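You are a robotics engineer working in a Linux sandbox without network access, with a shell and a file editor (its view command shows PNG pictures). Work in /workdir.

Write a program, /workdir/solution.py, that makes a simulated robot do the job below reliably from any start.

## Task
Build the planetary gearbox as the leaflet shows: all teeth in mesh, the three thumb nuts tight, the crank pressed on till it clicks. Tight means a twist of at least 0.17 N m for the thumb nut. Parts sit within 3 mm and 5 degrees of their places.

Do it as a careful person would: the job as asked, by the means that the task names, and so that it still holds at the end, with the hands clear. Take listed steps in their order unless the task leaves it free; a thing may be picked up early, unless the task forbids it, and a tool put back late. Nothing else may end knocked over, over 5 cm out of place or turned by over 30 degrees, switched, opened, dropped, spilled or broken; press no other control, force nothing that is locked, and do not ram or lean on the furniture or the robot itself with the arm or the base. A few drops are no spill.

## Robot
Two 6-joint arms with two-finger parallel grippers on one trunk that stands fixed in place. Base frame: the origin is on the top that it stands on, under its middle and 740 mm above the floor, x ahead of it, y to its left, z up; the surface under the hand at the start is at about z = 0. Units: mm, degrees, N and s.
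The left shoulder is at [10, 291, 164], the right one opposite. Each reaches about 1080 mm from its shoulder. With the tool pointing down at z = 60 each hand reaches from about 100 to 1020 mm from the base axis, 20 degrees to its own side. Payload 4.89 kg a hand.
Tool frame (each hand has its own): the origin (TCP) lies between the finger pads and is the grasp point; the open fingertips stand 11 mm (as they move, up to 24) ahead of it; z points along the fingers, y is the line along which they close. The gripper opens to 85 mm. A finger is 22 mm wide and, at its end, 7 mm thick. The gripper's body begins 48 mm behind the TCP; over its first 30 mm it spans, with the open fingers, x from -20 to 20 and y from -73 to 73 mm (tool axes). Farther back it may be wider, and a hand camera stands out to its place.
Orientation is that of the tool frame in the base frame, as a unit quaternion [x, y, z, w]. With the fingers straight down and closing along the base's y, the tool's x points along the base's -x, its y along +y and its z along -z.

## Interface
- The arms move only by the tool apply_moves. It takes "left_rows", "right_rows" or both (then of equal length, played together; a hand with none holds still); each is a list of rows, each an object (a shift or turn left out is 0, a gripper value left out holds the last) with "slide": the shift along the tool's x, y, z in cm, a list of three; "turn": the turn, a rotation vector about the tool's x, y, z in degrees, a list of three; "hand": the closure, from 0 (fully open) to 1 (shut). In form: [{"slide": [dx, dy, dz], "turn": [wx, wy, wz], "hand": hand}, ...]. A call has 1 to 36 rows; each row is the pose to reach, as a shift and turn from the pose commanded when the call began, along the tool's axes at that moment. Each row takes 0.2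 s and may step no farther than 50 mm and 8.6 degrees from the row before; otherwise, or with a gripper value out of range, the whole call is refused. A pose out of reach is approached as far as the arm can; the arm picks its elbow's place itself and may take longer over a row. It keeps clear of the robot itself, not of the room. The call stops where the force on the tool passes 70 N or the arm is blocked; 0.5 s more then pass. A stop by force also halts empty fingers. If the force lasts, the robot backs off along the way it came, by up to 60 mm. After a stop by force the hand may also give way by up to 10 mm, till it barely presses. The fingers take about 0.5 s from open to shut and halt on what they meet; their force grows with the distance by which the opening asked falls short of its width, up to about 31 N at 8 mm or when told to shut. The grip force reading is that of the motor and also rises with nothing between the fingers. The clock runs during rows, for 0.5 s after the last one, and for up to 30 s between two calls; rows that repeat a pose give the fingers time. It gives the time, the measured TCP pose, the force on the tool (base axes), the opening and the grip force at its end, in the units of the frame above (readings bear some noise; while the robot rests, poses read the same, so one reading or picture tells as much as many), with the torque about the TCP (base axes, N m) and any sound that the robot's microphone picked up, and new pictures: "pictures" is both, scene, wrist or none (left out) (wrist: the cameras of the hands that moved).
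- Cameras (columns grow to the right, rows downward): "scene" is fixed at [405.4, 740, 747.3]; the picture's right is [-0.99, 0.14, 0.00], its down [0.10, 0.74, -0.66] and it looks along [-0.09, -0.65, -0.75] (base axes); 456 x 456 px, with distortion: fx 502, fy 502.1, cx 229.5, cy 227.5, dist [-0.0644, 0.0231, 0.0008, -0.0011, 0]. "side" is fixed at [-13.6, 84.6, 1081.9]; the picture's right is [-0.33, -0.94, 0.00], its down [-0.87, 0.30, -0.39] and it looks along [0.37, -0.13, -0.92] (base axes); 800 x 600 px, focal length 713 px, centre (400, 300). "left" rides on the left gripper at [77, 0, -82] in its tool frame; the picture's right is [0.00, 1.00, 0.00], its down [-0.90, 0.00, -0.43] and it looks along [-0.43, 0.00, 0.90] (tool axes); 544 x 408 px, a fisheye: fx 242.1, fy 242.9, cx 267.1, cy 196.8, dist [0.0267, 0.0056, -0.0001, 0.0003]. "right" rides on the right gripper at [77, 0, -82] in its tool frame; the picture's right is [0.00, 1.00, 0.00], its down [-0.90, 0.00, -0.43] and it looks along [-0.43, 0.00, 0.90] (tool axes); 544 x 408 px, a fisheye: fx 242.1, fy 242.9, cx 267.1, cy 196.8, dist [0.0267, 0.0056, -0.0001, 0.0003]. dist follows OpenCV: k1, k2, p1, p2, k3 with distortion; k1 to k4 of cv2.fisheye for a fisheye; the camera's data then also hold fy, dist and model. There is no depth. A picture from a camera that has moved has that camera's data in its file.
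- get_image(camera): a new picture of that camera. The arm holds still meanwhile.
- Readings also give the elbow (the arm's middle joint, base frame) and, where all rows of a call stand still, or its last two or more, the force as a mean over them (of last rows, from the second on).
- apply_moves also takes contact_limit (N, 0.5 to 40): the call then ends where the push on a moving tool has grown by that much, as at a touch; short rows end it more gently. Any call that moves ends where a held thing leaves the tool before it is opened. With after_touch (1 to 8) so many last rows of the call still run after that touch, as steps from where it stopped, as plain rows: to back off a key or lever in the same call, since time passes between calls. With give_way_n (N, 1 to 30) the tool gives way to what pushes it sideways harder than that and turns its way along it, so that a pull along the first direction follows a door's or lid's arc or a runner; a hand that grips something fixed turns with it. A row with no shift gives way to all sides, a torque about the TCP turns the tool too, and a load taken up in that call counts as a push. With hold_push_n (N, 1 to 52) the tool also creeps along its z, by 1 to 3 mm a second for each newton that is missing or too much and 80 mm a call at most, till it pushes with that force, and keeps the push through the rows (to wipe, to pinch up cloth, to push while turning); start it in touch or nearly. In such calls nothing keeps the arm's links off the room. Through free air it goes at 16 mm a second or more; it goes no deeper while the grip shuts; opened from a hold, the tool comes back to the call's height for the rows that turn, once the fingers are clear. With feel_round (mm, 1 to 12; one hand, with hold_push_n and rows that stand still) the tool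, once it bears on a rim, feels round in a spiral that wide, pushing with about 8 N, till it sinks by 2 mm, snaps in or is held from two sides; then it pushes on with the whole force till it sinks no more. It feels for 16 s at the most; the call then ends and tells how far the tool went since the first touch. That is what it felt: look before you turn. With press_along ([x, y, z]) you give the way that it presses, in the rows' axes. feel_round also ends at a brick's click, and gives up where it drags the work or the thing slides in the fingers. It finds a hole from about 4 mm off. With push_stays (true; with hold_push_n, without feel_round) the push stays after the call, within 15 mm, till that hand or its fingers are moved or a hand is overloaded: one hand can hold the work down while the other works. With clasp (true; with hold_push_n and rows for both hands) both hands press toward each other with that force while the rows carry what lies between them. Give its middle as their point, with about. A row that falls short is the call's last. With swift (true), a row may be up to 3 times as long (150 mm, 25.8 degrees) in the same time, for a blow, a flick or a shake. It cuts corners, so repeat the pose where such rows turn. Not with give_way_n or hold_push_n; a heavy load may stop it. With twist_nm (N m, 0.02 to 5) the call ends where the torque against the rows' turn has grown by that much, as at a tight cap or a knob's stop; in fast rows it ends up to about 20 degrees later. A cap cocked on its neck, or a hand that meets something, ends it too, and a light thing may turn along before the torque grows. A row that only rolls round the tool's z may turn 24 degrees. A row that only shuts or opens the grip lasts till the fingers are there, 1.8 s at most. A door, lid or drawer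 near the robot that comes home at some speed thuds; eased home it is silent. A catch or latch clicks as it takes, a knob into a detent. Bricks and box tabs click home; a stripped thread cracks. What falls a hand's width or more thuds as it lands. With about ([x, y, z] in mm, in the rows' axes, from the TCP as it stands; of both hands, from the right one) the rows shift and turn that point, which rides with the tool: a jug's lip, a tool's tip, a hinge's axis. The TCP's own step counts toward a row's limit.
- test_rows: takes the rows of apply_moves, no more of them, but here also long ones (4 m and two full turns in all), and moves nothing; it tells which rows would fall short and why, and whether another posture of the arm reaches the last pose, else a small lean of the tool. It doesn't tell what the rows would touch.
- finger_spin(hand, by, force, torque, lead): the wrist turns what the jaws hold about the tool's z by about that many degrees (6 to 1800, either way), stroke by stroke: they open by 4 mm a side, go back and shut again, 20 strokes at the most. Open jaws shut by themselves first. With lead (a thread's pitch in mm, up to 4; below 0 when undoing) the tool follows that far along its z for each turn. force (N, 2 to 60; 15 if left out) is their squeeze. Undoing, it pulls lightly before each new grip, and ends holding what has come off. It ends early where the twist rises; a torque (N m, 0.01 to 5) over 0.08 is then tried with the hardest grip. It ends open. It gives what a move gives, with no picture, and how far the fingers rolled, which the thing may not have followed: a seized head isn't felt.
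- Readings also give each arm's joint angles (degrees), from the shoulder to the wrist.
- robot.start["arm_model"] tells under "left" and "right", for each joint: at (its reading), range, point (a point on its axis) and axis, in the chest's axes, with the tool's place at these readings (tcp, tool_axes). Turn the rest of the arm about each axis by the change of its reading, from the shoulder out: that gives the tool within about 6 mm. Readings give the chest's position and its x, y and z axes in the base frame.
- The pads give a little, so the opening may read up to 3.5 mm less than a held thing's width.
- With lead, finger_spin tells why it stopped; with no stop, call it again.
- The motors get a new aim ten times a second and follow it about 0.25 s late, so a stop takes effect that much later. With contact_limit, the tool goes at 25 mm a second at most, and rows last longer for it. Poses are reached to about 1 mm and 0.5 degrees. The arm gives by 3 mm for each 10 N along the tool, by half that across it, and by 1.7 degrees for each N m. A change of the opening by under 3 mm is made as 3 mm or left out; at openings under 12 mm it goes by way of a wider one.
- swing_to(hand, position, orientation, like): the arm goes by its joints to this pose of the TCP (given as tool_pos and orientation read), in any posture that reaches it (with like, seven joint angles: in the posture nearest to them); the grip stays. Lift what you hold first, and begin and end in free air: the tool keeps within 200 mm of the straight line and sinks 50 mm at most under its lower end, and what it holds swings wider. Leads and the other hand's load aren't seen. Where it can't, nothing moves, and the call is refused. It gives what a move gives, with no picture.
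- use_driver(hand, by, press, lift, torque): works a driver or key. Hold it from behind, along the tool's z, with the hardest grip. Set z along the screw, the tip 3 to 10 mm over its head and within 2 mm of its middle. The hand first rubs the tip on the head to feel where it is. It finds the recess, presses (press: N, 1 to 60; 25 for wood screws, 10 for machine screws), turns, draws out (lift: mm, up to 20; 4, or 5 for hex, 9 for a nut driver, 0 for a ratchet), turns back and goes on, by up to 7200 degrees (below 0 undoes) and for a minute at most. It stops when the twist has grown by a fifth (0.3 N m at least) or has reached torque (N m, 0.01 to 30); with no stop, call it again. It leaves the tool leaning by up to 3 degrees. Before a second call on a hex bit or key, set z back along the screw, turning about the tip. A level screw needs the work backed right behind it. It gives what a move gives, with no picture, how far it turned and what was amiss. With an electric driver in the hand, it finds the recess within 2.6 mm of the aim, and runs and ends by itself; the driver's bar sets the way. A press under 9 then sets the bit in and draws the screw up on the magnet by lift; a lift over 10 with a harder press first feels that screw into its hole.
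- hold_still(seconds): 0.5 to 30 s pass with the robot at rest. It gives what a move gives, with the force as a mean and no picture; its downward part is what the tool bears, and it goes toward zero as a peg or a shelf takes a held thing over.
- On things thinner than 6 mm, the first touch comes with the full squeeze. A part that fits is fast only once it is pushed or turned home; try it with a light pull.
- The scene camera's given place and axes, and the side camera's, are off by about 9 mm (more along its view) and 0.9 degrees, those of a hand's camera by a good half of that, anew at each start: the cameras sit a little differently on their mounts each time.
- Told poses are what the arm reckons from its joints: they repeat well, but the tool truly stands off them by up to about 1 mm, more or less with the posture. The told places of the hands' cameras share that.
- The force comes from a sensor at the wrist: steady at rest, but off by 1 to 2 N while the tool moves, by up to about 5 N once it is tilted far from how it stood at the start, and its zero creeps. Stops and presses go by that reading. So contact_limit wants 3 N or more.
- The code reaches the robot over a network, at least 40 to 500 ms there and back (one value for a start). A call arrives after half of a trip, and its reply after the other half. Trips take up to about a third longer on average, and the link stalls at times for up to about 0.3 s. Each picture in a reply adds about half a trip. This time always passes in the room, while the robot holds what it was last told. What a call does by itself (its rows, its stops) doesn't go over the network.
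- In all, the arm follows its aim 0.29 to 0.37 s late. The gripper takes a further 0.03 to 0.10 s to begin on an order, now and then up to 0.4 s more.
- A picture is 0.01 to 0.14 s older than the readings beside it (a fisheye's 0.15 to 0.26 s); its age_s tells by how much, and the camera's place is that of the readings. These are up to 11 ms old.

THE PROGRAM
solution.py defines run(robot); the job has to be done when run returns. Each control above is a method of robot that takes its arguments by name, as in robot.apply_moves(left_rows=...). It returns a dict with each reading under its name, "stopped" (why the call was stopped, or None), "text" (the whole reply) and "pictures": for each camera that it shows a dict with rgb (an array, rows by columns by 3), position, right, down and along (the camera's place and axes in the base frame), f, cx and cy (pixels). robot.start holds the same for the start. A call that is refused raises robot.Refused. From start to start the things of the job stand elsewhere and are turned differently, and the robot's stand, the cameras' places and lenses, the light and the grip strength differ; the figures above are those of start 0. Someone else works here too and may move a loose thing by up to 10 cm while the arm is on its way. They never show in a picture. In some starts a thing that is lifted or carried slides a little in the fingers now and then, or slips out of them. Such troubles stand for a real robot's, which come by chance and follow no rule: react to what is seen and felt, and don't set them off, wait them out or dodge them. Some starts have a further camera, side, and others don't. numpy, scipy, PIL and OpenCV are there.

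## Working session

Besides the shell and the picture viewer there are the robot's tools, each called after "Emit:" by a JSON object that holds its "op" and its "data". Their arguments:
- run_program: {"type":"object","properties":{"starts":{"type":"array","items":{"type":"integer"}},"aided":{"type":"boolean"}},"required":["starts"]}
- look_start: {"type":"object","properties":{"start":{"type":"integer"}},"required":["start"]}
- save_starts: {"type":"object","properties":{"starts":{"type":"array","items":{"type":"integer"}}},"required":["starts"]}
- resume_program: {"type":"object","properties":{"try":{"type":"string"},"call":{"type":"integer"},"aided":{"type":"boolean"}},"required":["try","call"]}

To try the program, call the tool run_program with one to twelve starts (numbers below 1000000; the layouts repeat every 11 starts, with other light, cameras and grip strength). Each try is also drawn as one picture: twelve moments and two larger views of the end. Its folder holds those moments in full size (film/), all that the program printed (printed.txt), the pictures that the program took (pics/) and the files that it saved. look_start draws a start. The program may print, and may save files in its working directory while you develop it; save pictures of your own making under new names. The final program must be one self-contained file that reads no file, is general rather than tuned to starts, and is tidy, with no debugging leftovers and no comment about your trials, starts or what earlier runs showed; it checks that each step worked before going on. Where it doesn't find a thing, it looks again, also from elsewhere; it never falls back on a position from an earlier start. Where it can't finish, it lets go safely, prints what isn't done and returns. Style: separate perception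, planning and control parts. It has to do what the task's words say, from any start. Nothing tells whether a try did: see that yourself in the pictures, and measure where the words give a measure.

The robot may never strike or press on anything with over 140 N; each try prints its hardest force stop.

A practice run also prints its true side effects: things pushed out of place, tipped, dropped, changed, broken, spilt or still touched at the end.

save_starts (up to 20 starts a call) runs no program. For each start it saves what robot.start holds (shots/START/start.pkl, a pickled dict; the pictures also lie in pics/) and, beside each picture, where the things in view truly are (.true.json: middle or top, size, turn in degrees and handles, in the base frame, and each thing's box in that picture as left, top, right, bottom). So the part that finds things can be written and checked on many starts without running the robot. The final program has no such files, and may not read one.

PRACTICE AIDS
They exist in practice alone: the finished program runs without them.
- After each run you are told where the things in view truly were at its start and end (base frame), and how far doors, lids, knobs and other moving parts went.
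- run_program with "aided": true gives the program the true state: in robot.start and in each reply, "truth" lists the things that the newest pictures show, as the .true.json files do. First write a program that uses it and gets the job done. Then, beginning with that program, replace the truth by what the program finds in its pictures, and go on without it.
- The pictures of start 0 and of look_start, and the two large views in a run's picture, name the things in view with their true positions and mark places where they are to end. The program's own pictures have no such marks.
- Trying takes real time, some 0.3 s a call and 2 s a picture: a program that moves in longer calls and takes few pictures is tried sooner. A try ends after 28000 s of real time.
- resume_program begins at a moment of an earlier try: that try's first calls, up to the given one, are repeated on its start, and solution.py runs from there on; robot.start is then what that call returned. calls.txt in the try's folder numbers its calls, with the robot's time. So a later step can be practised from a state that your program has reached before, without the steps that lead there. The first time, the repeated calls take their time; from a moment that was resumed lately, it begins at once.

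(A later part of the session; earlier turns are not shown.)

```bash
cd /workdir; pgrep -f synth; tail -n 30 /tmp/s1.txt /tmp/s2.txt; wc -l dev/src/*.py; grep -n "def " dev/src/d_planning.py
```

```text
6325
6327
6329
6330
==> /tmp/s1.txt <==
ok  0 base [206. 102.] rounds 30 max 5 cpu 59 {}
ok  1 base [ 278. -102.] rounds 30 max 3 cpu 84 {}
ok  2 base [331.  17.] rounds 28 max 3 cpu 81 {}
ok  3 base [ 311. -114.] rounds 34 max 3 cpu 108 {}
ok  4 base [301. 113.] rounds 24 max 5 cpu 38 {}
ok  5 base [ 234. -125.] rounds 26 max 3 cpu 43 {}
ok  6 base [257. 136.] rounds 30 max 4 cpu 70 {}
ok  7 base [219. -56.] rounds 28 max 5 cpu 56 {}
ok  8 base [365. 104.] rounds 28 max 5 cpu 60 {}
ok  9 base [362.  61.] rounds 26 max 3 cpu 64 {}
ok  10 base [199.   4.] rounds 26 max 3 cpu 58 {}
ok  11 base [167. -99.] rounds 28 max 3 cpu 55 {}
ok  12 base [207. -42.] rounds 26 max 3 cpu 63 {}
ok  13 base [ 228. -118.] rounds 32 max 3 cpu 121 {}
ok  14 base [384.  40.] rounds 26 max 3 cpu 64 {}
ok  15 base [313. -70.] rounds 30 max 3 cpu 78 {}
ok  16 base [251.  34.] rounds 28 max 3 cpu 64 {}
ok  17 base [256. -80.] rounds 28 max 3 cpu 57 {}
ok  18 base [182. 132.] rounds 32 max 5 cpu 52 {}
ok  19 base [398. 120.] rounds 26 max 3 cpu 54 {}

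==> /tmp/s2.txt <==
ok  100 base [171. 133.] rounds 34 max 5 cpu 77 {}
ok  101 base [314. -58.] rounds 28 max 3 cpu 81 {}
ok  102 base [237.  52.] rounds 30 max 3 cpu 96 {}
ok  103 base [384. 100.] rounds 28 max 3 cpu 76 {}
ok  104 base [193. -35.] rounds 26 max 3 cpu 54 {}
ok  105 base [292. -29.] rounds 26 max 3 cpu 56 {}
ok  106 base [281. 130.] rounds 28 max 5 cpu 64 {}
ok  107 base [351.  -2.] rounds 28 max 3 cpu 65 {}
ok  108 base [251. -73.] rounds 26 max 3 cpu 72 {}
ok  109 base [246.  28.] rounds 30 max 3 cpu 88 {}
BAD 110 base [291. -73.] rounds 36 max 9 cpu 124 {'(13, 3) crank :the left arm has no clear path  ': 9}
ok  111 base [331.  75.] rounds 32 max 4 cpu 129 {}
ok  112 base [ 165. -118.] rounds 26 max 5 cpu 37 {}
ok  113 base [319. -11.] rounds 28 max 3 cpu 85 {}
ok  114 base [343.  30.] rounds 26 max 3 cpu 57 {}
ok  115 base [ 373. -140.] rounds 24 max 3 cpu 43 {}
ok  116 base [290. -51.] rounds 36 max 5 cpu 99 {}
ok  117 base [254.   4.] rounds 28 max 3 cpu 69 {}
   140 dev/src/a_geometry.py
   226 dev/src/b_models.py
   818 dev/src/c_perception.py
   459 dev/src/d_planning.py
   123 dev/src/e_control.py
   585 dev/src/f_job.py
  2351 total
10:    def __init__(self, model, chest):
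22:    def _frames(self, joints):
31:    def tool(self, joints):
34:    def joints(self, tool):
56:    def balls(self, joints):
79:def hand_boxes(opening):
83:def lowest(boxes, frame):
87:def box_gap(boxes, frame, balls, ample=15.0):
98:def ball_gap(these, those):
102:def line(start, end, step=40.0, turn_step=8.0):
110:def nearest_on_path(path, tool):
115:def sweep(chain, start, end):
128:    def __init__(self, chain, things, leaflet, other_arm, dead_ends=()):
135:    def gap(self, tool, opening, load=None):
153:    def allows(self, tool, opening, rise=HOVER):
161:    def allows_spin(self, tool, opening):
167:    def backed_off(self, tool, radius):
172:    def routes(self, start, goal, opening, load=None):
189:    def viewpoints(self, point, yaw, distance, opening, load=None, slant=5.0):
219:    def half_length(self):
222:    def tool(self, yaw, lean=0.0):
228:def across_faces(height, radius):
263:    def opening(self):
267:def mounting_grips(kind):
272:def placings(handle, tool, frames):
288:def moving_grips(part, way):
309:def vacant(places, parts):
313:def seats(kind, scene):
335:def nearest_seat(kind, scene, frame):
340:def free_places(part, scene):
361:def strain(chain, tool):
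369:def seatings(kind, goals, rooms):
383:def plan_mounting(start, choices, rooms, tools):
398:def moves(part, ways, places, rooms, tools):
418:def righting_ways(part):
430:def can_turn_on(part, rooms):
438:def plan_step(part, scene, rooms, tools):
```

```bash
cd /workdir; pkill -f synth; cat dev/src/d_planning.py
```

```text
# ======================================================================================================
# Planning
# ======================================================================================================

class Chain:
    """Kinematics of one arm with its elbow up. The left arm is the mirror image of the right one."""

    def __init__(self, model, chest):
        points, axes = np.array(model['point']) + chest, np.array(model['axis'])
        self.side = float(np.sign(points[0, 1]))
        self.mirror = np.diag([1.0, -self.side, 1.0, 1.0])
        self.foot = points[0]
        self.upper, self.fore = (np.linalg.norm(np.cross(points[b] - points[a], axes[1])) for a, b in ((1, 3), (3, 4)))
        self.offset = abs((points[5] - points[0]) @ axes[1])
        self.wrist = abs((points[6] - points[5]) @ axes[5])
        self.hand = abs((np.array(model['tcp']) + chest - points[5]) @ axes[6])
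        self.limits = np.delete(np.array(model['range'], float), 2, 0) + (1.5, -1.5)
        self.limits[4] = 25.0, 155.0        # away from the wrist's singular postures

    def _frames(self, joints):
        steps = [pose(transform(self.mirror, self.foot), (0, 0, joints[0])),
                 pose((0, self.offset, 0), (0, joints[1], 0)),
                 pose((0, 0, self.upper), (0, joints[2], 0)),
                 pose((0, 0, self.fore), (0, -joints[3], 0)),
                 pose((self.wrist, 0, 0), (90.0 - joints[4], 0, 0)),
                 pose((0, 0, -self.hand), (0, 180, 0)) @ pose(turn=(0, 0, joints[5]))]
        return [self.mirror @ frame @ self.mirror for frame in itertools.accumulate(steps, np.matmul)]

    def tool(self, joints):
        return self._frames(joints)[-1]

    def joints(self, tool):
        """Joint angles that give this tool pose, or None."""
        tool = self.mirror @ tool @ self.mirror
        along = tool[:3, 2]
        wrist = tool[:3, 3] - self.hand * along - transform(self.mirror, self.foot)
        radius = np.hypot(wrist[0], wrist[1])
        if radius < self.offset + 10.0:
            return None
        swing = bearing(wrist) - np.degrees(np.arcsin(self.offset / radius))
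        ahead, across = heading(swing), heading(swing + 90.0)
        link = unit(np.cross(along, across))
        out, up = (wrist - self.wrist * link) @ ahead, (wrist - self.wrist * link)[2]
        cosine = (out ** 2 + up ** 2 - self.upper ** 2 - self.fore ** 2) / (2 * self.upper * self.fore)
        if abs(cosine) > 0.97:
            return None
        elbow = np.arccos(cosine)
        shoulder = np.arctan2(out, up) - np.arctan2(self.fore * np.sin(elbow), self.upper + self.fore * cosine)
        joints = np.degrees([0.0, shoulder, elbow, shoulder + elbow + np.arctan2(link[2], link @ ahead),
                             np.arccos(along @ across), np.arctan2(link @ tool[:3, 1], -link @ tool[:3, 0])])
        joints[0], joints[3] = wrap(swing), wrap(joints[3] - 100.0) + 100.0
        return joints if np.all((self.limits[:, 0] < joints) & (joints < self.limits[:, 1])) else None

    def balls(self, joints):
        """The links as balls: those from the pedestal to the elbow, and those from there to the wrist."""
        turret, upper, fore, first, second, _ = self._frames(joints)
        inward = -self.side
        near = [beads(turret, (0, 0, 30 - self.foot[2]), (0, 0, 40 - self.foot[2]), 76),
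                beads(turret, (0, 0, -70), (0, 0, 15), 60), beads(turret, (0, 0, 0), (0, inward * 155, 0), 60),
                beads(upper, (0, 0, 0), (0, 0, self.upper), 50), beads(fore, (0, -inward * 130, 0), (0, 15 * inward, 0), 57)]
        far = [beads(fore, (0, -inward * 127, 200), (0, -inward * 127, self.fore), 39),
               beads(first, (0, -inward * 145, 0), (0, 0, 0), 40), beads(first, (-10, 0, 0), (self.wrist, 0, 0), 40),
               beads(second, (0, 0, 20), (0, 0, -100), 40)]
        return np.vstack(near), np.vstack(far)


# ---- Keeping clear -----------------------------------------------------------------------------------

CAMERA_AND_PLUG = np.array([((38.0, -17.0, -126.0), (100.0, 17.0, -75.0)), ((-56.0, -25.0, -122.0), (-38.0, 25.0, -77.0))])
CAMERA_PLACE = np.array([77.0, 0.0, -82.0])
TRUNK = beads(np.eye(4), (0, 0, 0), (0, 0, 350), 38)
HOVER = 45.0                # height over a grip from which the hand goes straight down
TRAVEL_HEIGHTS = (112.0, 140.0, 180.0, 250.0, 330.0)        # over any loose part, wherever it may have got to
CORNERS = np.array(list(itertools.product((0, 1), repeat=3)))


def hand_boxes(opening):
    return np.concatenate([gripper_boxes(opening), CAMERA_AND_PLUG])


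def lowest(boxes, frame):
    return transform(frame, boxes[:, CORNERS, np.arange(3)])[..., 2].min()


def box_gap(boxes, frame, balls, ample=15.0):
    """Least distance between boxes given in a frame and balls, or `ample` where it is greater."""
    points, reach = frame[:3, :3].T @ (balls[:, :3] - frame[:3, 3]).T, balls[:, 3] + ample
    low, high = boxes[:, 0, :, None], boxes[:, 1, :, None]
    near = ((points > low.min(0) - reach) & (points < high.max(0) + reach)).all(0)
    points = np.ascontiguousarray(points[:, near])
    outside = np.maximum(low - points, points - high)
    distance = np.sqrt((np.maximum(outside, 0.0) ** 2).sum(1)) + np.minimum(outside.max(1), 0.0)
    return (distance - balls[near, 3]).min(initial=ample)


def ball_gap(these, those):
    return (cdist(these[:, :3], those[:, :3]) - these[:, 3, None] - those[:, 3]).min(initial=np.inf)


def line(start, end, step=40.0, turn_step=8.0):
    """Poses from after `start` to `end` on a straight line."""
    shift, turn = end[:3, 3] - start[:3, 3], turn_of(end @ inverse(start))
    count = int(np.ceil(max(np.linalg.norm(shift) / step, np.linalg.norm(turn) / turn_step, 0.5)))
    return [shifted(turned_about(start, start[:3, 3], share * turn), share * shift)
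            for share in np.arange(1, count + 1) / count]


def nearest_on_path(path, tool):
    poses = path[:1] + [step for a, b in zip(path, path[1:]) for step in line(a, b, 0.1, 0.1)]
    return min(poses, key=lambda step: np.linalg.norm((step - tool)[:3, 3]) + np.linalg.norm(turn_of(step @ inverse(tool))))


def sweep(chain, start, end):
    """Poses from after `start` to `end`, with all joints moving evenly; None if either is out of reach."""
    first, last = chain.joints(start), chain.joints(end)
    if first is None or last is None:
        return None
    poses = [chain.tool(joints) for joints in np.linspace(first, last, 13)]
    longest = max(len(line(a, b, 3.0, 0.6)) for a, b in zip(poses, poses[1:]))
    return [chain.tool(joints) for joints in np.linspace(first, last, longest + 1)[1:]]


class Room:
    """What one arm has to keep clear of: the table, the things on it, the other arm and its own links."""

    def __init__(self, chain, things, leaflet, other_arm, dead_ends=()):
        self.chain, self.leaflet = chain, leaflet
        self.dead_ends = dead_ends      # tool poses to which no path has been found
        self.robot = np.vstack([TRUNK, other_arm])
        self.other_arm = other_arm
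        self.things = np.vstack([leaflet] + [balls_at(thing.points, 1.0) for thing in things])

    def gap(self, tool, opening, load=None):
        """How far the hand and its load (a thing in the tool's frame) stay from the table and the things.
        Minus infinity where the arm cannot take the pose."""
        joints = self.chain.joints(tool)
        if joints is None:
            return -np.inf
        (near, far), boxes = self.chain.balls(joints), hand_boxes(opening)
        robot = np.vstack([near, self.robot])
        if (ball_gap(far, near) < 45.0 or ball_gap(near, self.other_arm) < 30.0 or (far[:, 2] - far[:, 3]).min() < 20.0
                or ball_gap(far, np.vstack([self.robot, self.leaflet])) < 25.0 or box_gap(boxes, tool, robot, 25.0) < 23.0):
            return -np.inf
        gap = min(lowest(boxes, tool), box_gap(boxes, tool, self.things))
        if load is not None:
            box, frame = np.array([(load.kind.solid.low, load.kind.solid.high)]), tool @ load.pose
            gap = min(gap, lowest(box, frame), box_gap(box, frame, self.things),
                      10.0 + (cdist(transform(tool, load.points[::8]), robot[:, :3]) - robot[:, 3]).min())
        return gap

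    def allows(self, tool, opening, rise=HOVER):
        """Whether the hand can come straight down to this pose from `rise` above it."""
        if any(flat_distance(tool[:3, 3], end[:3, 3]) < 8.0 and np.linalg.norm(turn_of(tool @ inverse(end))) < 20.0
               for end in self.dead_ends):
            return False
        return all(self.gap(shifted(tool, share * rise * UP), opening) > least
                   for share, least in ((0.0, 0.4), (1.0, 6.0), (0.5, 1.0), (0.2, 0.4)))

    def allows_spin(self, tool, opening):
        """Whether the wrist can make its strokes of half a turn, clockwise from this pose."""
        poses = [tool @ pose(turn=(0, 0, turn)) for turn in np.arange(0.0, 181.0, 15.0)]
        return (all(self.gap(step, opening) > 0.4 for step in poses)
                and np.ptp([self.chain.joints(step)[5] for step in poses]) < 181.0)

    def backed_off(self, tool, radius):
        """The pose moved away from the arm's foot to at least this distance."""
        outward = (tool[:3, 3] - self.chain.foot) * (1, 1, 0)
        return shifted(tool, max(0.0, radius - np.linalg.norm(outward)) * unit(outward))

    def routes(self, start, goal, opening, load=None):
        """Clear paths from start to goal, the lowest first: up, across by the joints, and down. Next to the arm's
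        own foot, the way up and down may have to slant."""
        midway = tool_down(self.chain.foot * (1, 1, 0) + (350.0, -100.0 * self.chain.side, 0.0))
        heights = (0.0, 60.0, 90.0) * (flat_distance(start[:3, 3], goal[:3, 3]) < 90.0) + TRAVEL_HEIGHTS
        for radius, via, height in itertools.product((0.0, 270.0), ([], [midway]), heights):
            stops = [self.backed_off(at_height(stop, max(stop[2, 3], height)), radius) for stop in (start, *via, goal)]
            sweeps = [sweep(self.chain, a, b) for a, b in zip(stops, stops[1:])]
            if all(poses is not None for poses in sweeps):
                across = sum(sweeps, [])
                up, down = (line(a, b, 20.0 if radius else 40.0) if np.linalg.norm((a - b)[:3, 3]) > 0.1 else []
                            for a, b in ((start, stops[0]), (stops[-1], goal)))
                least = min(12.0, max(0.0, min(self.gap(stop, opening, load) for stop in (stops[0], stops[-1])) - 1.0))
                if (all(self.gap(tool, opening, load) > (3.0 if radius else 0.0) for tool in up + down)
                        and all(self.gap(tool, opening, load) > least for tool in across)):
                    yield up + across + down

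    def viewpoints(self, point, yaw, distance, opening, load=None, slant=5.0):
        """Tool poses from which the camera sees the point from about this distance, the fittest first.
        `slant` is how far toward the fingers the line of sight should lie from the tool's z."""
        options = itertools.product(np.arange(-180.0, 180.0, 30.0), (0.0, -20.0, -40.0, 20.0),
                                    (0.0, 12.0, 24.0, -15.0), (1.0, 1.25, 1.6))
        for turn, lean, more, farther in sorted(options, key=lambda option: np.abs(option) @ (0.01, 0.06, 0.04, 2.5)):
            angle = np.radians(slant + more)
            tool = tool_down((0, 0, 0), yaw + turn, lean)
            sight = farther * distance * tool[:3, :3] @ (-np.sin(angle), 0.0, np.cos(angle))
            tool = shifted(tool, point - sight - tool[:3, :3] @ CAMERA_PLACE)
            if slant + more < 31.0 and self.gap(tool, opening, load) > 10.0:
                screens = np.vstack([self.chain.balls(self.chain.joints(tool))[0], self.other_arm, self.leaflet])
                if in_sight(point - sight, point - 0.2 * sight, screens + (0, 0, 0, 15.0)):
                    yield tool


# ---- Grips -------------------------------------------------------------------------------------------

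@dataclass
class Handle:
    """A place to grip a part: an upright line midway between the pads, and the yaws that the tool may have there."""
    place: np.ndarray
    bottom: float
    top: float
    width: float
    yaws: tuple
    for_mounting: bool = False
    turn: tuple = (0, 0, 0)     # of the axes in which the handle is given, from the part's own

    @property
    def half_length(self):
        return (self.top - self.bottom) / 2

    def tool(self, yaw, lean=0.0):
        """The tool pose, in the part's frame, that has the handle's middle right between the fingertips."""
        middle = self.place + (self.bottom + self.half_length) * UP
        return pose(turn=self.turn) @ tool_down(middle, yaw, lean) @ pose(-fingertip_reach(self.width) * UP)


def across_faces(height, radius):
    """The handle for a part that lies on its side, with a pad on either end."""
    return Handle(np.array([0.0, height / 2, 0.0]), -radius, radius, height, (0.0, 180.0), turn=(90, 0, 0))


ALL_ROUND = tuple(np.arange(0.0, 360.0, 15.0))
CENTRE = np.zeros(3)
HANDLES = {
    RING: [Handle(57.25 * heading(stud + offset), 3.0, 20.0, 12.0, (stud + offset - 90.0, stud + offset + 90.0), True)
           for stud in STUD_ANGLES for offset in (35.0, 45.0, 55.0, 65.0, 75.0, 85.0)],
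    CARRIER: [Handle(30.0 * heading(angle), 1.5, 8.0, 20.0, (angle,), True) for angle in PIN_ANGLES]
    + [Handle(30.0 * heading(angle), 1.5, 8.0, 20.0, (angle + 180.0,)) for angle in PIN_ANGLES]
    + [Handle(place, 10.0, 27.0, 10.0, ALL_ROUND) for place in PIN_PLACES],
    PLANET: [Handle(CENTRE, 13.5, 24.0, 20.0, ALL_ROUND, True), Handle(CENTRE, 0.5, 11.5, 40.5, ALL_ROUND),
             across_faces(24.0, 9.0)],
    SUN: [Handle(CENTRE, 25.0, 41.0, 18.0, ALL_ROUND, True), Handle(CENTRE, 13.5, 29.0, 18.0, ALL_ROUND),
          Handle(CENTRE, 0.5, 11.5, 40.5, ALL_ROUND)],
    SPACER: [Handle(CENTRE, 2.0, 15.0, 15.0, ALL_ROUND, True), across_faces(15.0, 7.0)],
    BRIDGE: [Handle(CENTRE, 6.5, 14.0, 31.0, ALL_ROUND, True)]
    + [Handle(reach * heading(angle), 0.5, 5.0, 17.5, (angle, angle + 180.0)) for angle in STUD_ANGLES for reach in (35.0, 52.0)],
    NUT: [Handle(CENTRE, 3.0, 13.0, 23.5, ALL_ROUND, True), across_faces(13.0, 7.0)],
    CRANK: [Handle(CENTRE, 2.0, 12.0, 24.0, (0.0, 180.0), True), Handle(np.array([37.8, 0.0, 0.0]), 16.0, 36.0, 14.0, ALL_ROUND),
            Handle(np.array([0.0, 6.0, 0.0]), -9.0, 9.0, 12.0, (0.0, 180.0), turn=(90, 0, 0))],
}
PAD_PLACES = np.array(list(itertools.product(np.arange(-12.0, 12.1, 1.5), [0.0], np.arange(-4.0, 9.1, 1.0))))


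@dataclass(eq=False)
class Grip:
    tool: np.ndarray        # in the part's frame
    width: float
    cost: float = 0.0
    play: float = 12.0      # how much wider than the part the fingers are opened

    @property
    def opening(self):
        return self.width + self.play


def mounting_grips(kind):
    return [Grip(handle.tool(yaw) @ pose(handle.half_length * UP), handle.width)
            for handle in HANDLES[kind] if handle.for_mounting for yaw in handle.yaws]


def placings(handle, tool, frames):
    """Shifts of the tool, each with its cost, that bring enough of the handle between the pads and keep the hand off
    the table with the part in any of the frames: the best one, and the best two that reach less far down."""
    along = (inverse(tool) @ pose(turn=handle.turn))[:3, 2] * np.linspace(-1, 1, 21)[:, None] * handle.half_length
    from_tip = along - PAD_PLACES[:, None]
    covered = ((np.abs(from_tip[..., 0]) < 10.2) & (from_tip[..., 2] < -0.7)).mean(1) * 2 * handle.half_length
    heights = [lowest(hand_boxes(handle.width + 2.0), frame @ tool) + PAD_PLACES @ (frame @ tool)[2, :3] for frame in frames]
    costs = 8.0 / np.clip(covered, 0.1, 12.0) + np.abs(PAD_PLACES[:, 0]) / 12.0 + np.abs(PAD_PLACES[:, 2] - 4.0) / 40.0
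    usable = (covered > 3.0) & (np.min(heights, 0) > 1.3)
    for _ in range(3):
        if usable.any():
            best = np.where(usable, costs, np.inf).argmin()
            yield PAD_PLACES[best], costs[best]
            usable &= heights[0] > heights[0][best] + 2.0


def moving_grips(part, way):
    """Grips that fit the part and clear the table both as it lies and as it would lie in the given way."""
    own, frames = balls_at(part.kind.solid.sparse, 0.0), (part.pose, way)
    for handle in HANDLES[part.kind]:
        level = [yaw for yaw in handle.yaws if all(abs((frame @ handle.tool(yaw))[2, 1]) < 0.35 for frame in frames)]
        for yaw, lean in itertools.product(level, np.arange(-180.0, 180.0, 5.0)):
            tool = handle.tool(yaw, lean)
            ups = [(frame @ tool)[2, :3] for frame in frames]
            if all(-0.72 < up[0] < 0.87 and up[2] < 0 for up in ups):
                slant = sum((up[0] / 0.6) ** 2 + (up[0] / 0.7) ** 6 + (up[1] / 0.15) ** 2 for up in ups)
                for shift, cost in placings(handle, tool, frames):
                    if box_gap(hand_boxes(handle.width + 2.0), tool @ pose(shift), own) > 0.7:
                        yield Grip(tool @ pose(shift), handle.width, slant + cost)
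                        yield Grip(tool @ pose(shift), handle.width, slant + cost + 2.0, play=5.0)


# ---- Where the parts go ------------------------------------------------------------------------------

SEAT_HEIGHTS = {RING: 10.0, CARRIER: 10.0, PLANET: 18.0, SUN: 18.0, SPACER: 30.0, BRIDGE: 45.0, NUT: 50.0, CRANK: 59.0}


def vacant(places, parts):
    return [place for place in places if all(flat_distance(place, part.pose[:3, 3]) > 10.0 for part in parts)]


def seats(kind, scene):
    """The poses, all alike, in which the next part of this kind may sit in the gearbox."""
    base, height = scene.base, SEAT_HEIGHTS[kind]
    centre = base[:2, 3]
    if kind in (RING, CARRIER, BRIDGE):
        return [upright(*centre, height, yaw_of(base) + turn) for turn in (0.0, 120.0, 240.0)]
    turns = np.arange(0.0, 360.0, TOOTH_PITCH)
    if kind in (SPACER, NUT):
        places = vacant(transform(base, STUD_PLACES), scene.mounted(kind))
        return [upright(*place[:2], height, turn) for place in places for turn in turns]
    if kind is CRANK:
        sun = scene.mounted(SUN)[0].pose
        return [upright(*sun[:2, 3], height, yaw_of(sun) + turn) for turn in turns[::3]]
    # The ring has three times a planet's teeth and the sun as many, which sets their turns by the carrier's.
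    ring, carrier = yaw_of(scene.mounted(RING)[0].pose), scene.mounted(CARRIER)[0].pose
    orbit = yaw_of(carrier) + PIN_ANGLES[0] - ring
    if kind is SUN:
        return [upright(*centre, height, ring + TOOTH_PITCH / 2 + 4.0 * orbit + turn) for turn in turns]
    places = vacant(transform(carrier, PIN_PLACES), scene.mounted(PLANET))
    return [upright(*place[:2], height, ring - 2.0 * orbit + turn) for place in places for turn in turns]


def nearest_seat(kind, scene, frame):
    return min(seats(kind, scene), key=lambda seat: flat_distance(seat[:3, 3], frame[:3, 3])
               + abs(wrap(yaw_of(seat) - yaw_of(frame))) / 10.0)


def free_places(part, scene):
    """Points on the table before the robot with room all round for the part and the hand, the best first."""
    taken = np.vstack([thing.points[::6, :2] for thing in scene.things() if thing is not part] + [scene.leaflet[:, :2]])
    places = np.array(list(itertools.product(np.arange(160.0, 521.0, 20.0), np.arange(-440.0, 441.0, 20.0))))
    spare = cdist(places, taken).min(1) - part.kind.solid.radius
    cost = np.linalg.norm(places - part.centre[:2], axis=1) / 250.0 - np.minimum(spare, 70.0) / 25.0
    chosen = []
    for index in np.argsort(cost):
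        if spare[index] > 22.0 and all(flat_distance(places[index], place) > 35.0 for place in chosen):
            chosen.append(places[index])
    return chosen


@dataclass
class Plan:
    hand: str
    grip: Grip
    goal: np.ndarray        # the part's pose when it is let go
    mounts: bool


def strain(chain, tool):
    """How near the arm is to the ends of its range; it does not reach far over to the other arm's side."""
    joints = chain.joints(tool)
    if joints is None or tool[1, 3] * chain.side < -230.0:
        return np.inf
    return (joints[5] / 150.0) ** 4 + ((joints[2] - 120.0) / 45.0) ** 4


def seatings(kind, goals, rooms):
    """For each hand and grip, the goals into which they can set a part of this kind."""
    verdicts, found = {}, {}
    for (hand, room), grip, goal in itertools.product(rooms.items(), mounting_grips(kind), goals):
        tool = goal @ grip.tool
        posture = hand, *np.round(tool[:2, 3]), round(tool_yaw(tool)) % 360
        if posture not in verdicts:
            verdicts[posture] = (strain(room.chain, tool) < np.inf and room.allows(tool, grip.width + 7.0, 80.0)
                                 and (kind is not NUT or room.allows_spin(tool, grip.opening)))
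        if verdicts[posture]:
            found.setdefault((hand, grip), []).append(goal)
    return found


def plan_mounting(start, choices, rooms, tools):
    """The best of the seatings by which an upright part can be taken from where it stands, or None."""
    options = []
    for (hand, grip), goals in choices.items():
        chain, pick = rooms[hand].chain, start @ grip.tool
        cost = strain(chain, pick) + flat_distance(pick[:3, 3], chain.foot) / 100.0
        cost += abs(wrap(tool_yaw(pick) - tool_yaw(tools[hand]))) / 90.0 + flat_distance(pick[:3, 3], tools[hand][:3, 3]) / 400.0
        if cost < np.inf:
            costs = [strain(chain, goal @ grip.tool) + abs(wrap(yaw_of(goal) - yaw_of(start))) / 180.0
                     + flat_distance(goal[:3, 3], start[:3, 3]) / 50.0 for goal in goals]
            options.append((cost + min(costs), Plan(hand, grip, goals[int(np.argmin(costs))], True)))
    return next((plan for _, plan in sorted(options, key=lambda option: option[0])
                 if rooms[plan.hand].allows(start @ plan.grip.tool, plan.grip.opening)), None)


def moves(part, ways, places, rooms, tools):
    """Plans by which the part can be put down on the table in one of the ways; a few for each good grip."""
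    options = []
    for way in ways:
        for grip, (hand, room) in itertools.product(moving_grips(part, way), rooms.items()):
            pick = part.pose @ grip.tool
            cost = grip.cost + strain(room.chain, pick) + flat_distance(pick[:3, 3], room.chain.foot) / 150.0
            options.append((cost + abs(wrap(tool_yaw(pick) - tool_yaw(tools[hand]))) / 180.0, hand, grip, way))
    feasible = (option[1:] for option in sorted(options, key=lambda option: option[0])[:1200]
                if option[0] < np.inf and rooms[option[1]].allows(part.pose @ option[2].tool, option[2].opening))
    for hand, grip, way in itertools.islice(feasible, 8):
        room, turn = rooms[hand], tool_yaw(part.pose @ grip.tool) - tool_yaw(way @ grip.tool)
        turned = [upright(0, 0, 0, turn + more) @ way for more in (0.0, -45.0, 45.0, -90.0, 90.0, -135.0, 135.0)]
        centred = [shifted(goal, Thing(part.kind, goal).centre * (-1, -1, 0)) for goal in turned]
        goals = (shifted(goal, (*place, 0.0)) for place in places for goal in centred)
        goals = itertools.islice((goal for goal in goals if strain(room.chain, goal @ grip.tool) < 1.0), 400)
        for goal in itertools.islice((goal for goal in goals if room.allows(goal @ grip.tool, grip.width + 12.0)), 20):
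            yield Plan(hand, grip, goal, False)


def righting_ways(part):
    """Upright; and where that is more of a turn than the wrist can give, tipped by so little that the part comes to
    stand when it is let go."""
    tilt, axis = tilt_of(part.pose), unit(np.cross(part.pose[2, :3], UP))
    ways = [np.eye(4)]
    for tip in (15.0, 28.0, 45.0, 58.0) if 100.0 < tilt < 170.0 else ():
        ups = np.array([pose(turn=turn * axis)[2, :3] for turn in np.arange(0.0, tip + 12.0, 4.0)])
        if 70.0 < tilt - tip < 106.0 and np.all(np.diff(part.kind.solid.mass_heights(ups)) > 0):
            ways.append(on_table(part.kind, pose(turn=tip * axis)))
    return ways


def can_turn_on(part, rooms):
    """Whether a hand can take the part as it lies and stand it up, or at least lay it on its side."""
    ways = righting_ways(part) + [way for way in fallen_poses(part.kind) if tilt_of(way) < tilt_of(part.pose) - 30.0]
    grips = itertools.islice((grip for way in ways for grip in moving_grips(part, way)), 0, 400, 4)
    return any(strain(room.chain, part.pose @ grip.tool) < 1.0 and room.allows(part.pose @ grip.tool, grip.width + 22.0)
               for grip in grips for room in rooms.values())


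def plan_step(part, scene, rooms, tools):
    """How to mount the part, or else how to put it down so that it can be mounted, or turned further, or got at."""
    kind = part.kind
    choices = seatings(kind, seats(kind, scene), rooms)
    mounting = partial(plan_mounting, choices=choices, rooms=rooms, tools=tools)
    plan = mounting(part.pose) if part.standing else None
    if plan is not None or not choices:
        return plan
    places = free_places(part, scene)
    handy = list(itertools.islice((place for place in places
                                   if any(mounting(upright(*place, 0.0, yaw)) for yaw in (0, 90, 180, 270))), 25))
    for way in righting_ways(part):
        for plan in itertools.islice(moves(part, [way], handy, rooms, tools), 100):
            if mounting(levelled(plan.goal, 0.0)):
                return plan
    fallen = [equivalents(kind, way) for way in sorted(fallen_poses(kind), key=tilt_of) if tilt_of(way) < 170.0]
    for ways in fallen + [[on_table(kind, part.pose)]]:
        plans = list(itertools.islice(moves(part, ways, places, rooms, tools), 20))
        plan = next((plan for plan in plans if can_turn_on(Thing(kind, plan.goal), rooms)), None)
        if plan is not None:
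            return plan
    return plans[0] if plans else None
```

```bash
cd /workdir; cat dev/src/e_control.py; sed -n 1,300p dev/src/f_job.py
```

```text
# ======================================================================================================
# Control
# ======================================================================================================

THREAD_PITCH = 1.0
NUT_TORQUE = 0.23           # enough over what counts as tight, and under what would swing the loose base round


class Setback(Exception):
    """A step did not go as planned; it may be tried again."""


class Arm:
    """One arm with its gripper, camera and wrist sensor."""
    MOST_ROWS = 36

    def __init__(self, robot, hand):
        self.robot, self.hand = robot, hand
        self.chain = Chain(robot.start['arm_model'][hand], np.array(robot.start['chest position']))
        self._read(robot.start)
        self.aim = self.tool        # the pose last commanded, from which the rows of a call count
        self.mount = Mount(inverse(self.tool) @ camera_pose(self._picture()))

    def _read(self, reply):
        self.reply = reply
        self.tool = pose(reply[self.hand + '_tool_pos'])
        self.tool[:3, :3] = Rotation.from_quat(reply[self.hand + '_orientation']).as_matrix()
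        self.opening = reply[self.hand + '_grip_width']
        self.burden = -reply[self.hand + '_contact_force'][2]
        self.joints = np.delete(reply[self.hand + '_joint angles'], 2)

    def _call(self, control, **arguments):
        try:
            return control(**arguments)
        except self.robot.Refused as refusal:
            raise Setback(f'the {self.hand} arm refused an order ({refusal})') from refusal

    def _picture(self):
        return self._call(self.robot.get_image, camera=self.hand)['pictures'][self.hand]

    def _rows(self, poses, **extras):
        rows, turn = [], np.zeros(3)
        for target in poses:
            step = inverse(self.aim) @ target
            turn = continued(turn_of(step), turn)
            rows.append(dict(slide=(step[:3, 3] / 10).tolist(), turn=turn.tolist(), **extras))
        return {self.hand + '_rows': rows}

    def reaches(self, path):
        """Whether the robot finds the whole path within reach and clear of itself."""
        spaced = path[::-1][::len(path) // self.MOST_ROWS + 1][::-1]
        return 'fall short' not in self._call(self.robot.test_rows, **self._rows(spaced))['text']

    def follow(self, path, closure=None, **options):
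        """Moves through the poses. Returns whether the arm got to the end without being stopped."""
        extras = {} if closure is None else {'hand': float(np.clip(closure, 0.0, 1.0))}
        for first in range(0, len(path), self.MOST_ROWS):
            poses = path[first:first + self.MOST_ROWS]
            self._read(self._call(self.robot.apply_moves, **self._rows(poses, **extras), **options))
            if self.reply['stopped'] or 'out of reach' in self.reply['text']:
                self._halt(poses)
                return False
            self.aim = poses[-1]
        return True

    def _halt(self, poses):
        """Notes the pose that stays commanded after a call has ended early."""
        if "row's line" in self.reply['text']:
            self.aim = nearest_on_path([self.aim, *poses], self.tool)
        else:
            self.aim = self.tool
        if 'left the tool' in self.reply['text']:
            raise Setback(f'a part slipped out of the {self.hand} hand')

    def travel(self, path, opening=None):
        """Moves through free air and comes to rest."""
        if not self.follow(path + path[-1:] * 2, None if opening is None else 1.0 - opening / 85.0):
            raise Setback(f'the {self.hand} arm was stopped on its way')
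        # The arm lands round the commanded pose at random; what is left over time is an error in `aim`.
        shift, turn = (self.tool - self.aim)[:3, 3], turn_of(self.tool @ inverse(self.aim))
        share = 1.0 if max(np.linalg.norm(shift), np.linalg.norm(turn)) > 1.2 else 0.3
        self.aim = shifted(turned_about(self.aim, self.aim[:3, 3], share * turn), share * shift)

    def rise_to(self, z):
        for _ in range(2):
            if self.aim[2, 3] < z - 2.0:
                self.travel(line(self.aim, at_height(self.aim, z), 12.0))

    def feel(self, goal, limit, step):
        """Moves straight toward the goal till the push grows by `limit`. Returns whether it got there."""
        return self.follow(line(self.aim, goal, step), contact_limit=limit)

    def push(self, force):
        """Pushes along the fingers with this force. Returns whether that made something click."""
        self.follow([self.aim] * 8, hold_push_n=force)
        self.aim = self.tool
        return any(sound in str(self.reply.get('heard')) for sound in ('snap', 'click'))

    def feel_round(self):
        """Pushes lightly while feeling for a hole. Returns whether the held part sank or is held by one."""
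        self.follow([self.aim] * 8, hold_push_n=9.0, feel_round=2.5)
        self.aim = self.tool
        return 'sank' in (self.reply['stopped'] or '')

    def spin(self, by):
        """Turns a nut down its thread. Returns whether it has the twist asked for."""
        self._read(self._call(self.robot.finger_spin, hand=self.hand, by=by, torque=NUT_TORQUE, lead=THREAD_PITCH))
        self.aim = self.tool
        return 'torque asked for' in (self.reply['stopped'] or '')

    def set_opening(self, opening):
        self.follow([self.aim], 1.0 - opening / 85.0)

    def shut(self):
        self.follow([self.aim], 1.0)

    def holds(self, width):
        return -3.5 < self.opening - width < 2.5

    def look(self, screens):
        return View(self._picture(), self.mount, self.tool, self.opening, screens)


# ======================================================================================================
# The job
# ======================================================================================================

STEPS = (RING, CARRIER, PLANET, PLANET, PLANET, SUN, SPACER, SPACER, SPACER, BRIDGE, NUT, NUT, NUT, CRANK)
MOST_SETBACKS, MOST_ROUNDS = 9, 30      # for each step
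SURVEY_HEIGHT = 330.0       # with the fingertips over the leaflet's top
SURVEY_STOPS = ((520, 330, 0), (540, 90, 0), (290, 90, -15), (320, 330, -15), (360, 540, 0))       # x, y, lean
BASE_VIEWS = ((0, 0, 260, 0), (60, 35, 200, 10), (120, -35, 200, 0),        # yaw, aim aside, distance, slant
              (0, 0, 180, 15), (-60, -35, 200, 10), (-120, 35, 200, 0))
OVER_GEARBOX = 82.0         # height of a part's underside while the last pictures are taken
MESH_HEIGHT = 30.0          # where a gear's underside rests while its teeth stand on other teeth
CRANK_PUSHES = (32.0, 42.0)
TROUBLES = (Setback, ValueError, cv2.error)     # the last two come of pictures in which a fit has nothing to go by


@dataclass
class Fitting:
    """How a part goes down onto its seat."""
    entry: float                    # height of its underside where it first meets the gearbox
    rest: float                     # and where it comes to rest
    slack: float = 2.0              # how much higher it may seem to be then
    tries: tuple = ((0, 0, 0),)     # shifts in x and y and turns, for one try after the other
    centred: bool = True            # whether the hand is over its middle, so that it stays level when pushed


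GEAR_TRIES = tuple((0, 0, turn) for turn in (0.0, 5.0, -5.0, 10.0, -10.0, 15.0))
POST_TRIES = ((0, 0, 0), (1.3, 0, 0), (-1.3, 0, 0), (0, 1.3, 0), (0, -1.3, 0))
STUD_TRIES = ((0, 0, 0), (0, 0, 1.2), (0, 0, -1.2))
FITTINGS = {
    RING: Fitting(58.0, 10.0, tries=STUD_TRIES + POST_TRIES[1:], centred=False),
    CARRIER: Fitting(40.0, 10.0, tries=POST_TRIES, centred=False),
    PLANET: Fitting(38.0, 18.0, tries=GEAR_TRIES),
    SUN: Fitting(42.0, 18.0, tries=GEAR_TRIES),
    SPACER: Fitting(58.0, 30.0),
    BRIDGE: Fitting(69.0, 45.0, tries=STUD_TRIES),
    NUT: Fitting(58.0, 55.6, slack=1.0),
    CRANK: Fitting(70.0, 61.0, tries=((0, 0, 0), (0, 0, 6.0), (0, 0, -6.0))),
}


def is_seated(part, scene):
    """Whether a part sits where the next one of its kind belongs."""
    seat = nearest_seat(part.kind, scene, part.pose)
    return (flat_distance(seat[:3, 3], part.pose[:3, 3]) < 2.5 and tilt_of(part.pose) < 5.0
            and abs(part.pose[2, 3] - seat[2, 3]) < FITTINGS[part.kind].rest - seat[2, 3] + 2.5
            and (part.kind.period == 0 or abs(wrap(yaw_of(seat) - yaw_of(part.pose))) < 8.0))


@dataclass(eq=False)
class Load:
    """A part in a hand."""
    arm: Arm
    kind: Kind
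    grip: Grip
    pose: np.ndarray        # in the tool's frame
    seen: np.ndarray        # the same as the camera makes it out, which is a little off
    place: np.ndarray       # the pose in which it can be put down on the table

    @property
    def points(self):
        return Thing(self.kind, self.pose).points

    @property
    def height(self):
        return (self.arm.tool @ self.pose)[2, 3]

    def tool_for(self, place):
        return place @ inverse(self.pose)


class Job:
    def __init__(self, robot):
        self.arms = {hand: Arm(robot, hand) for hand in HANDS}
        self.scene = None
        self.calibrated = False
        self.load = None
        self.lost_at = None         # where to begin looking for a missing part
        self.rounds, self.setbacks, self.dead_ends = Counter(), Counter(), defaultdict(list)        # for each step

    # ---- Moving and looking --------------------------------------------------------------------------

    def other(self, arm):
        return next(other for other in self.arms.values() if other is not arm)

    @staticmethod
    def parking(arm):
        return tool_down((480.0, 520.0 * arm.chain.side, SURVEY_HEIGHT))

    @staticmethod
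    def links(arm, tool):
        joints = arm.chain.joints(tool)
        return np.vstack([*arm.chain.balls(arm.joints if joints is None else joints), beads(tool, (0, 0, -30), (0, 0, -90), 85)])

    def room(self, arm, without=None, other_parked=False):
        other = self.other(arm)
        return Room(arm.chain, self.scene.without(without), self.scene.leaflet,
                    self.links(other, self.parking(other) if other_parked else other.aim),
                    self.dead_ends[self.progress, arm.hand])

    def route(self, arm, goal, opening=None):
        routes = self.room(arm).routes(arm.aim, goal, max(arm.opening, opening or 0.0), self.load)
        return next((path for path in itertools.islice(routes, 8) if arm.reaches(path)), None)

    def go(self, arm, goal, opening=None):
        """Takes the hand to the goal by a clear path."""
        path = self.route(arm, goal, opening)
        if path is None:
            self.dead_ends[self.progress, arm.hand].append(goal)
            raise Setback(f'the {arm.hand} arm has no clear path')
        arm.travel(path, opening)

    def park(self, arm):
        if np.linalg.norm((arm.aim - self.parking(arm))[:3, 3]) > 20.0:
            self.go(arm, self.parking(arm))

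    def use(self, hand):
        """Parks the other arm and returns this one."""
        self.park(self.other(self.arms[hand]))
        return self.arms[hand]

    def look(self, arm):
        return arm.look(np.vstack([arm.chain.balls(arm.joints)[0], self.links(self.other(arm), self.other(arm).aim)]))

    def look_at(self, arm, point, yaw, distance, slant=5.0):
        viewpoints = self.room(arm).viewpoints(point, yaw, distance, arm.opening, self.load, slant)
        path = next(filter(None, (self.route(arm, tool) for tool in itertools.islice(viewpoints, 6))), None)
        if path is None:
            raise Setback(f'the {arm.hand} camera has no view of the place')
        arm.travel(path)
        return self.look(arm)

    def arm_near(self, point):
        """The arm that is out already, unless the point lies well over on the other side."""
        out = max(self.arms.values(), key=lambda arm: flat_distance(arm.aim[:3, 3], self.parking(arm)[:3, 3]))
        return self.use((out if point[1] * out.chain.side > -150.0 else self.other(out)).hand)

    # ---- Taking stock --------------------------------------------------------------------------------

    def survey(self):
        """Pictures of the whole table, taken from above everything."""
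        views = []
        for arm in self.arms.values():
            if self.scene is not None:
                self.park(arm)
            arm.rise_to(SURVEY_HEIGHT)
        for arm in self.arms.values():
            arm.travel(sweep(arm.chain, arm.aim, self.parking(arm)) or line(arm.aim, self.parking(arm)), 85.0)
        for arm in self.arms.values():
            for x, y, lean in SURVEY_STOPS:
                arm.travel(sweep(arm.chain, arm.aim, tool_down((x, y * arm.chain.side, SURVEY_HEIGHT), 0.0, lean)))
                views.append(self.look(arm))
            arm.travel(sweep(arm.chain, arm.aim, self.parking(arm)))
        return views

    def look_round(self, place, distance):
        """Pictures of a place from above and from two sides. If they show the gearbox, it is followed in them."""
        arm = self.arm_near(place)
        yaw = tool_yaw(arm.aim)
        views = [self.look_at(arm, place, yaw + turn, distance, slant) for turn, slant in ((0, 5), (90, 28), (-90, 28))]
        if flat_distance(place, self.scene.base[:3, 3]) < 100.0 and not self.scene.track(views):
            self.find_gearbox(arm)
        return views

    def look_round_base(self, arm):
        return [self.look_at(arm, self.scene.base[:3, 3] + aside * heading(yaw + 90.0), yaw, distance, slant)
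                for yaw, aside, distance, slant in BASE_VIEWS]

    def calibrate_camera(self, arm):
        """Calibrates a hand's camera on the bare base, and measures the base with it."""
        views = self.look_round_base(arm)
        align(arm.mount, views)
        plate = calibrate(arm.mount, views, self.scene.base)
        studs = locate_studs(plate.pose, views)
        note('calib', arm.hand, arm.mount.told[:3, 3], arm.mount.offset, plate.support, arm.mount.correction[:3, 3], turn_of(arm.mount.correction), show(studs.pose), studs.support)
        if min(plate.support, studs.support) < 0.55:
            arm.mount.correction = np.eye(4)
            raise Setback(f'the {arm.hand} camera could not be calibrated on the base')
        self.scene.base = at_height(studs.pose, 0.0)

    def take_stock(self):
        """Finds the leaflet, the base and the parts, and calibrates both cameras."""
        views = self.survey()
        self.scene = Scene(locate_leaflet(views))
        found = self.scene.find(BASE, views)
        if not found:
            raise Setback('the base is nowhere to be seen')
        self.scene.base = upright(*found[0][0].place[:2])
        for hand in HANDS:
            self.calibrate_camera(self.use(hand))
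        self.scene.leaflet = leaflet_balls(locate_leaflet(views))
        self.scene.update(views, doubtful=False)
        self.calibrated = True

    def find_gearbox(self, arm):
        self.scene.find_gearbox(self.look_at(arm, self.scene.base[:3, 3], tool_yaw(arm.aim), 280.0))

    def track_gearbox(self, arm, views):
        """Returns whether the views show the gearbox where it was; if they do not, looks for it from higher up."""
        if self.scene.track(views, self.load):
            return True
        if not self.scene.mounted():
            raise Setback('the base is not where it was')
        self.find_gearbox(arm)
        return False

    def measure_base(self):
        """Finds the bare base and its studs anew."""
        arm = self.arm_near(self.scene.base[:3, 3])
        self.find_gearbox(arm)
        studs = locate_studs(self.scene.base, self.look_round_base(arm), self.scene.parts)
        note('measured base', show(studs.pose), studs.support)
        if studs.support > 0.5:
            self.scene.base = at_height(studs.pose, 0.0)

    def examine(self, kind, place):
        """Makes out how a part lies that may have fallen over, and notes it if it is there."""
        views = self.look_round(place, 165.0 + kind.solid.radius / 3)
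        fit = locate_anywhere(kind, place, self.scene.known_to(views), self.scene.things())
        note('examined', kind.name, place, fit and (show(fit.pose), round(fit.support, 2), fit.count))
        if fit is None:
            return
        part = Thing(kind, fit.pose)
        if is_seated(part, self.scene):
            part = Thing(kind, levelled(fit.pose, max(fit.pose[2, 3], SEAT_HEIGHTS[kind])), mounted=True)
        self.scene.parts.append(part)

    def search(self, kind):
        """Looks for a missing part: round where it was lost, round the gearbox, and then all over the table."""
        places = [self.scene.base[:3, 3], None]
        if self.lost_at is not None and flat_distance(self.lost_at, places[0]) > 60.0:
            places.insert(0, self.lost_at * (1, 1, 0))
        self.lost_at = None
        for place in places:
            views = self.survey() if place is None else self.look_round(place, 270.0)
            self.scene.update(views)
            spots = strange_spots(kind, self.scene.known_to(views), self.scene.hiding_places())
            while self.scene.missing(kind) > 0 and (spot := next(spots, None)) is not None:
                self.examine(kind, spot)
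            if self.scene.missing(kind) <= 0:
                return
        raise Setback(f'a {kind.name} is nowhere to be seen')

    # ---- Picking up and putting down -----------------------------------------------------------------

    def surroundings(self, part):
        """For each hand, what it has to keep clear of when it handles the part, and where it is now."""
        return ({hand: self.room(arm, part, True) for hand, arm in self.arms.items()},
                {hand: arm.aim for hand, arm in self.arms.items()})

    def plan(self, part):
        plan = plan_step(part, self.scene, *self.surroundings(part))
        if plan is None:
            part.doubtful = True
            raise Setback(f'there is no way to bring the {part.kind.name} to its seat')
        note('plan', part.kind.name, plan.hand, plan.mounts, 'part', show(part.pose), 'pick yaw', round(tool_yaw(part.pose @ plan.grip.tool)), 'tilt', round(180 - tilt_of(part.pose @ plan.grip.tool)), 'goal', show(plan.goal), 'tilt', round(180 - tilt_of(plan.goal @ plan.grip.tool)))
        return plan

    def forget(self, part):
        self.lost_at = part.centre
        if part in self.scene.parts:
            self.scene.parts.remove(part)

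    def lose(self, part):
        self.forget(part)
        return Setback(f'the {part.kind.name} is not where it was')

    def inspect(self, part):
        """Looks at the part from above, turned as the hand will take it. Returns the plan and the view."""
        plan = self.plan(part)
        for _ in range(3):
            arm, yaw = self.use(plan.hand), tool_yaw(part.pose @ plan.grip.tool)
            view = self.look_at(arm, part.centre, yaw, 190.0 if part.kind in (RING, BRIDGE) else 165.0)
            fit = locate_again(part, view, self.scene.without(part))
            note('top fit', show(fit.pose), round(fit.support, 2), fit.count)
            if fit.support < 0.5:
                raise self.lose(part)
            part.pose = fit.pose
            self.scene.update([view])
            plan = self.plan(part)
            if plan.hand == arm.hand and abs(wrap(tool_yaw(part.pose @ plan.grip.tool) - yaw)) < 35.0:
                break
        return plan, view

    def pick(self, part):
        """Takes the part up. Returns the plan for it."""
        plan, view = self.inspect(part)
        arm, grip = self.use(plan.hand), plan.grip
        self.go(arm, shifted(part.pose @ grip.tool, HOVER * UP), grip.opening)
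        close = self.look(arm)
        others = self.scene.without(part)
        fit = refine([part.kind], part.pose, [view, close], (3, 3, 0.8, 0.01, 0.01, 3), others)
        still = refine([part.kind], fit.pose, [close], (0.5, 0.5, 0.3, 0.01, 0.01, 0.5), others, (2,))
        note('both fit', show(fit.pose), round(fit.support, 2), fit.count, 'close', round(still.support, 2), still.count)
        if min(fit.support, still.support) < 0.4:
            raise self.lose(part)
        part.pose = at_height(fit.pose, part.pose[2, 3])
        tool, unladen = part.pose @ grip.tool, arm.burden
```

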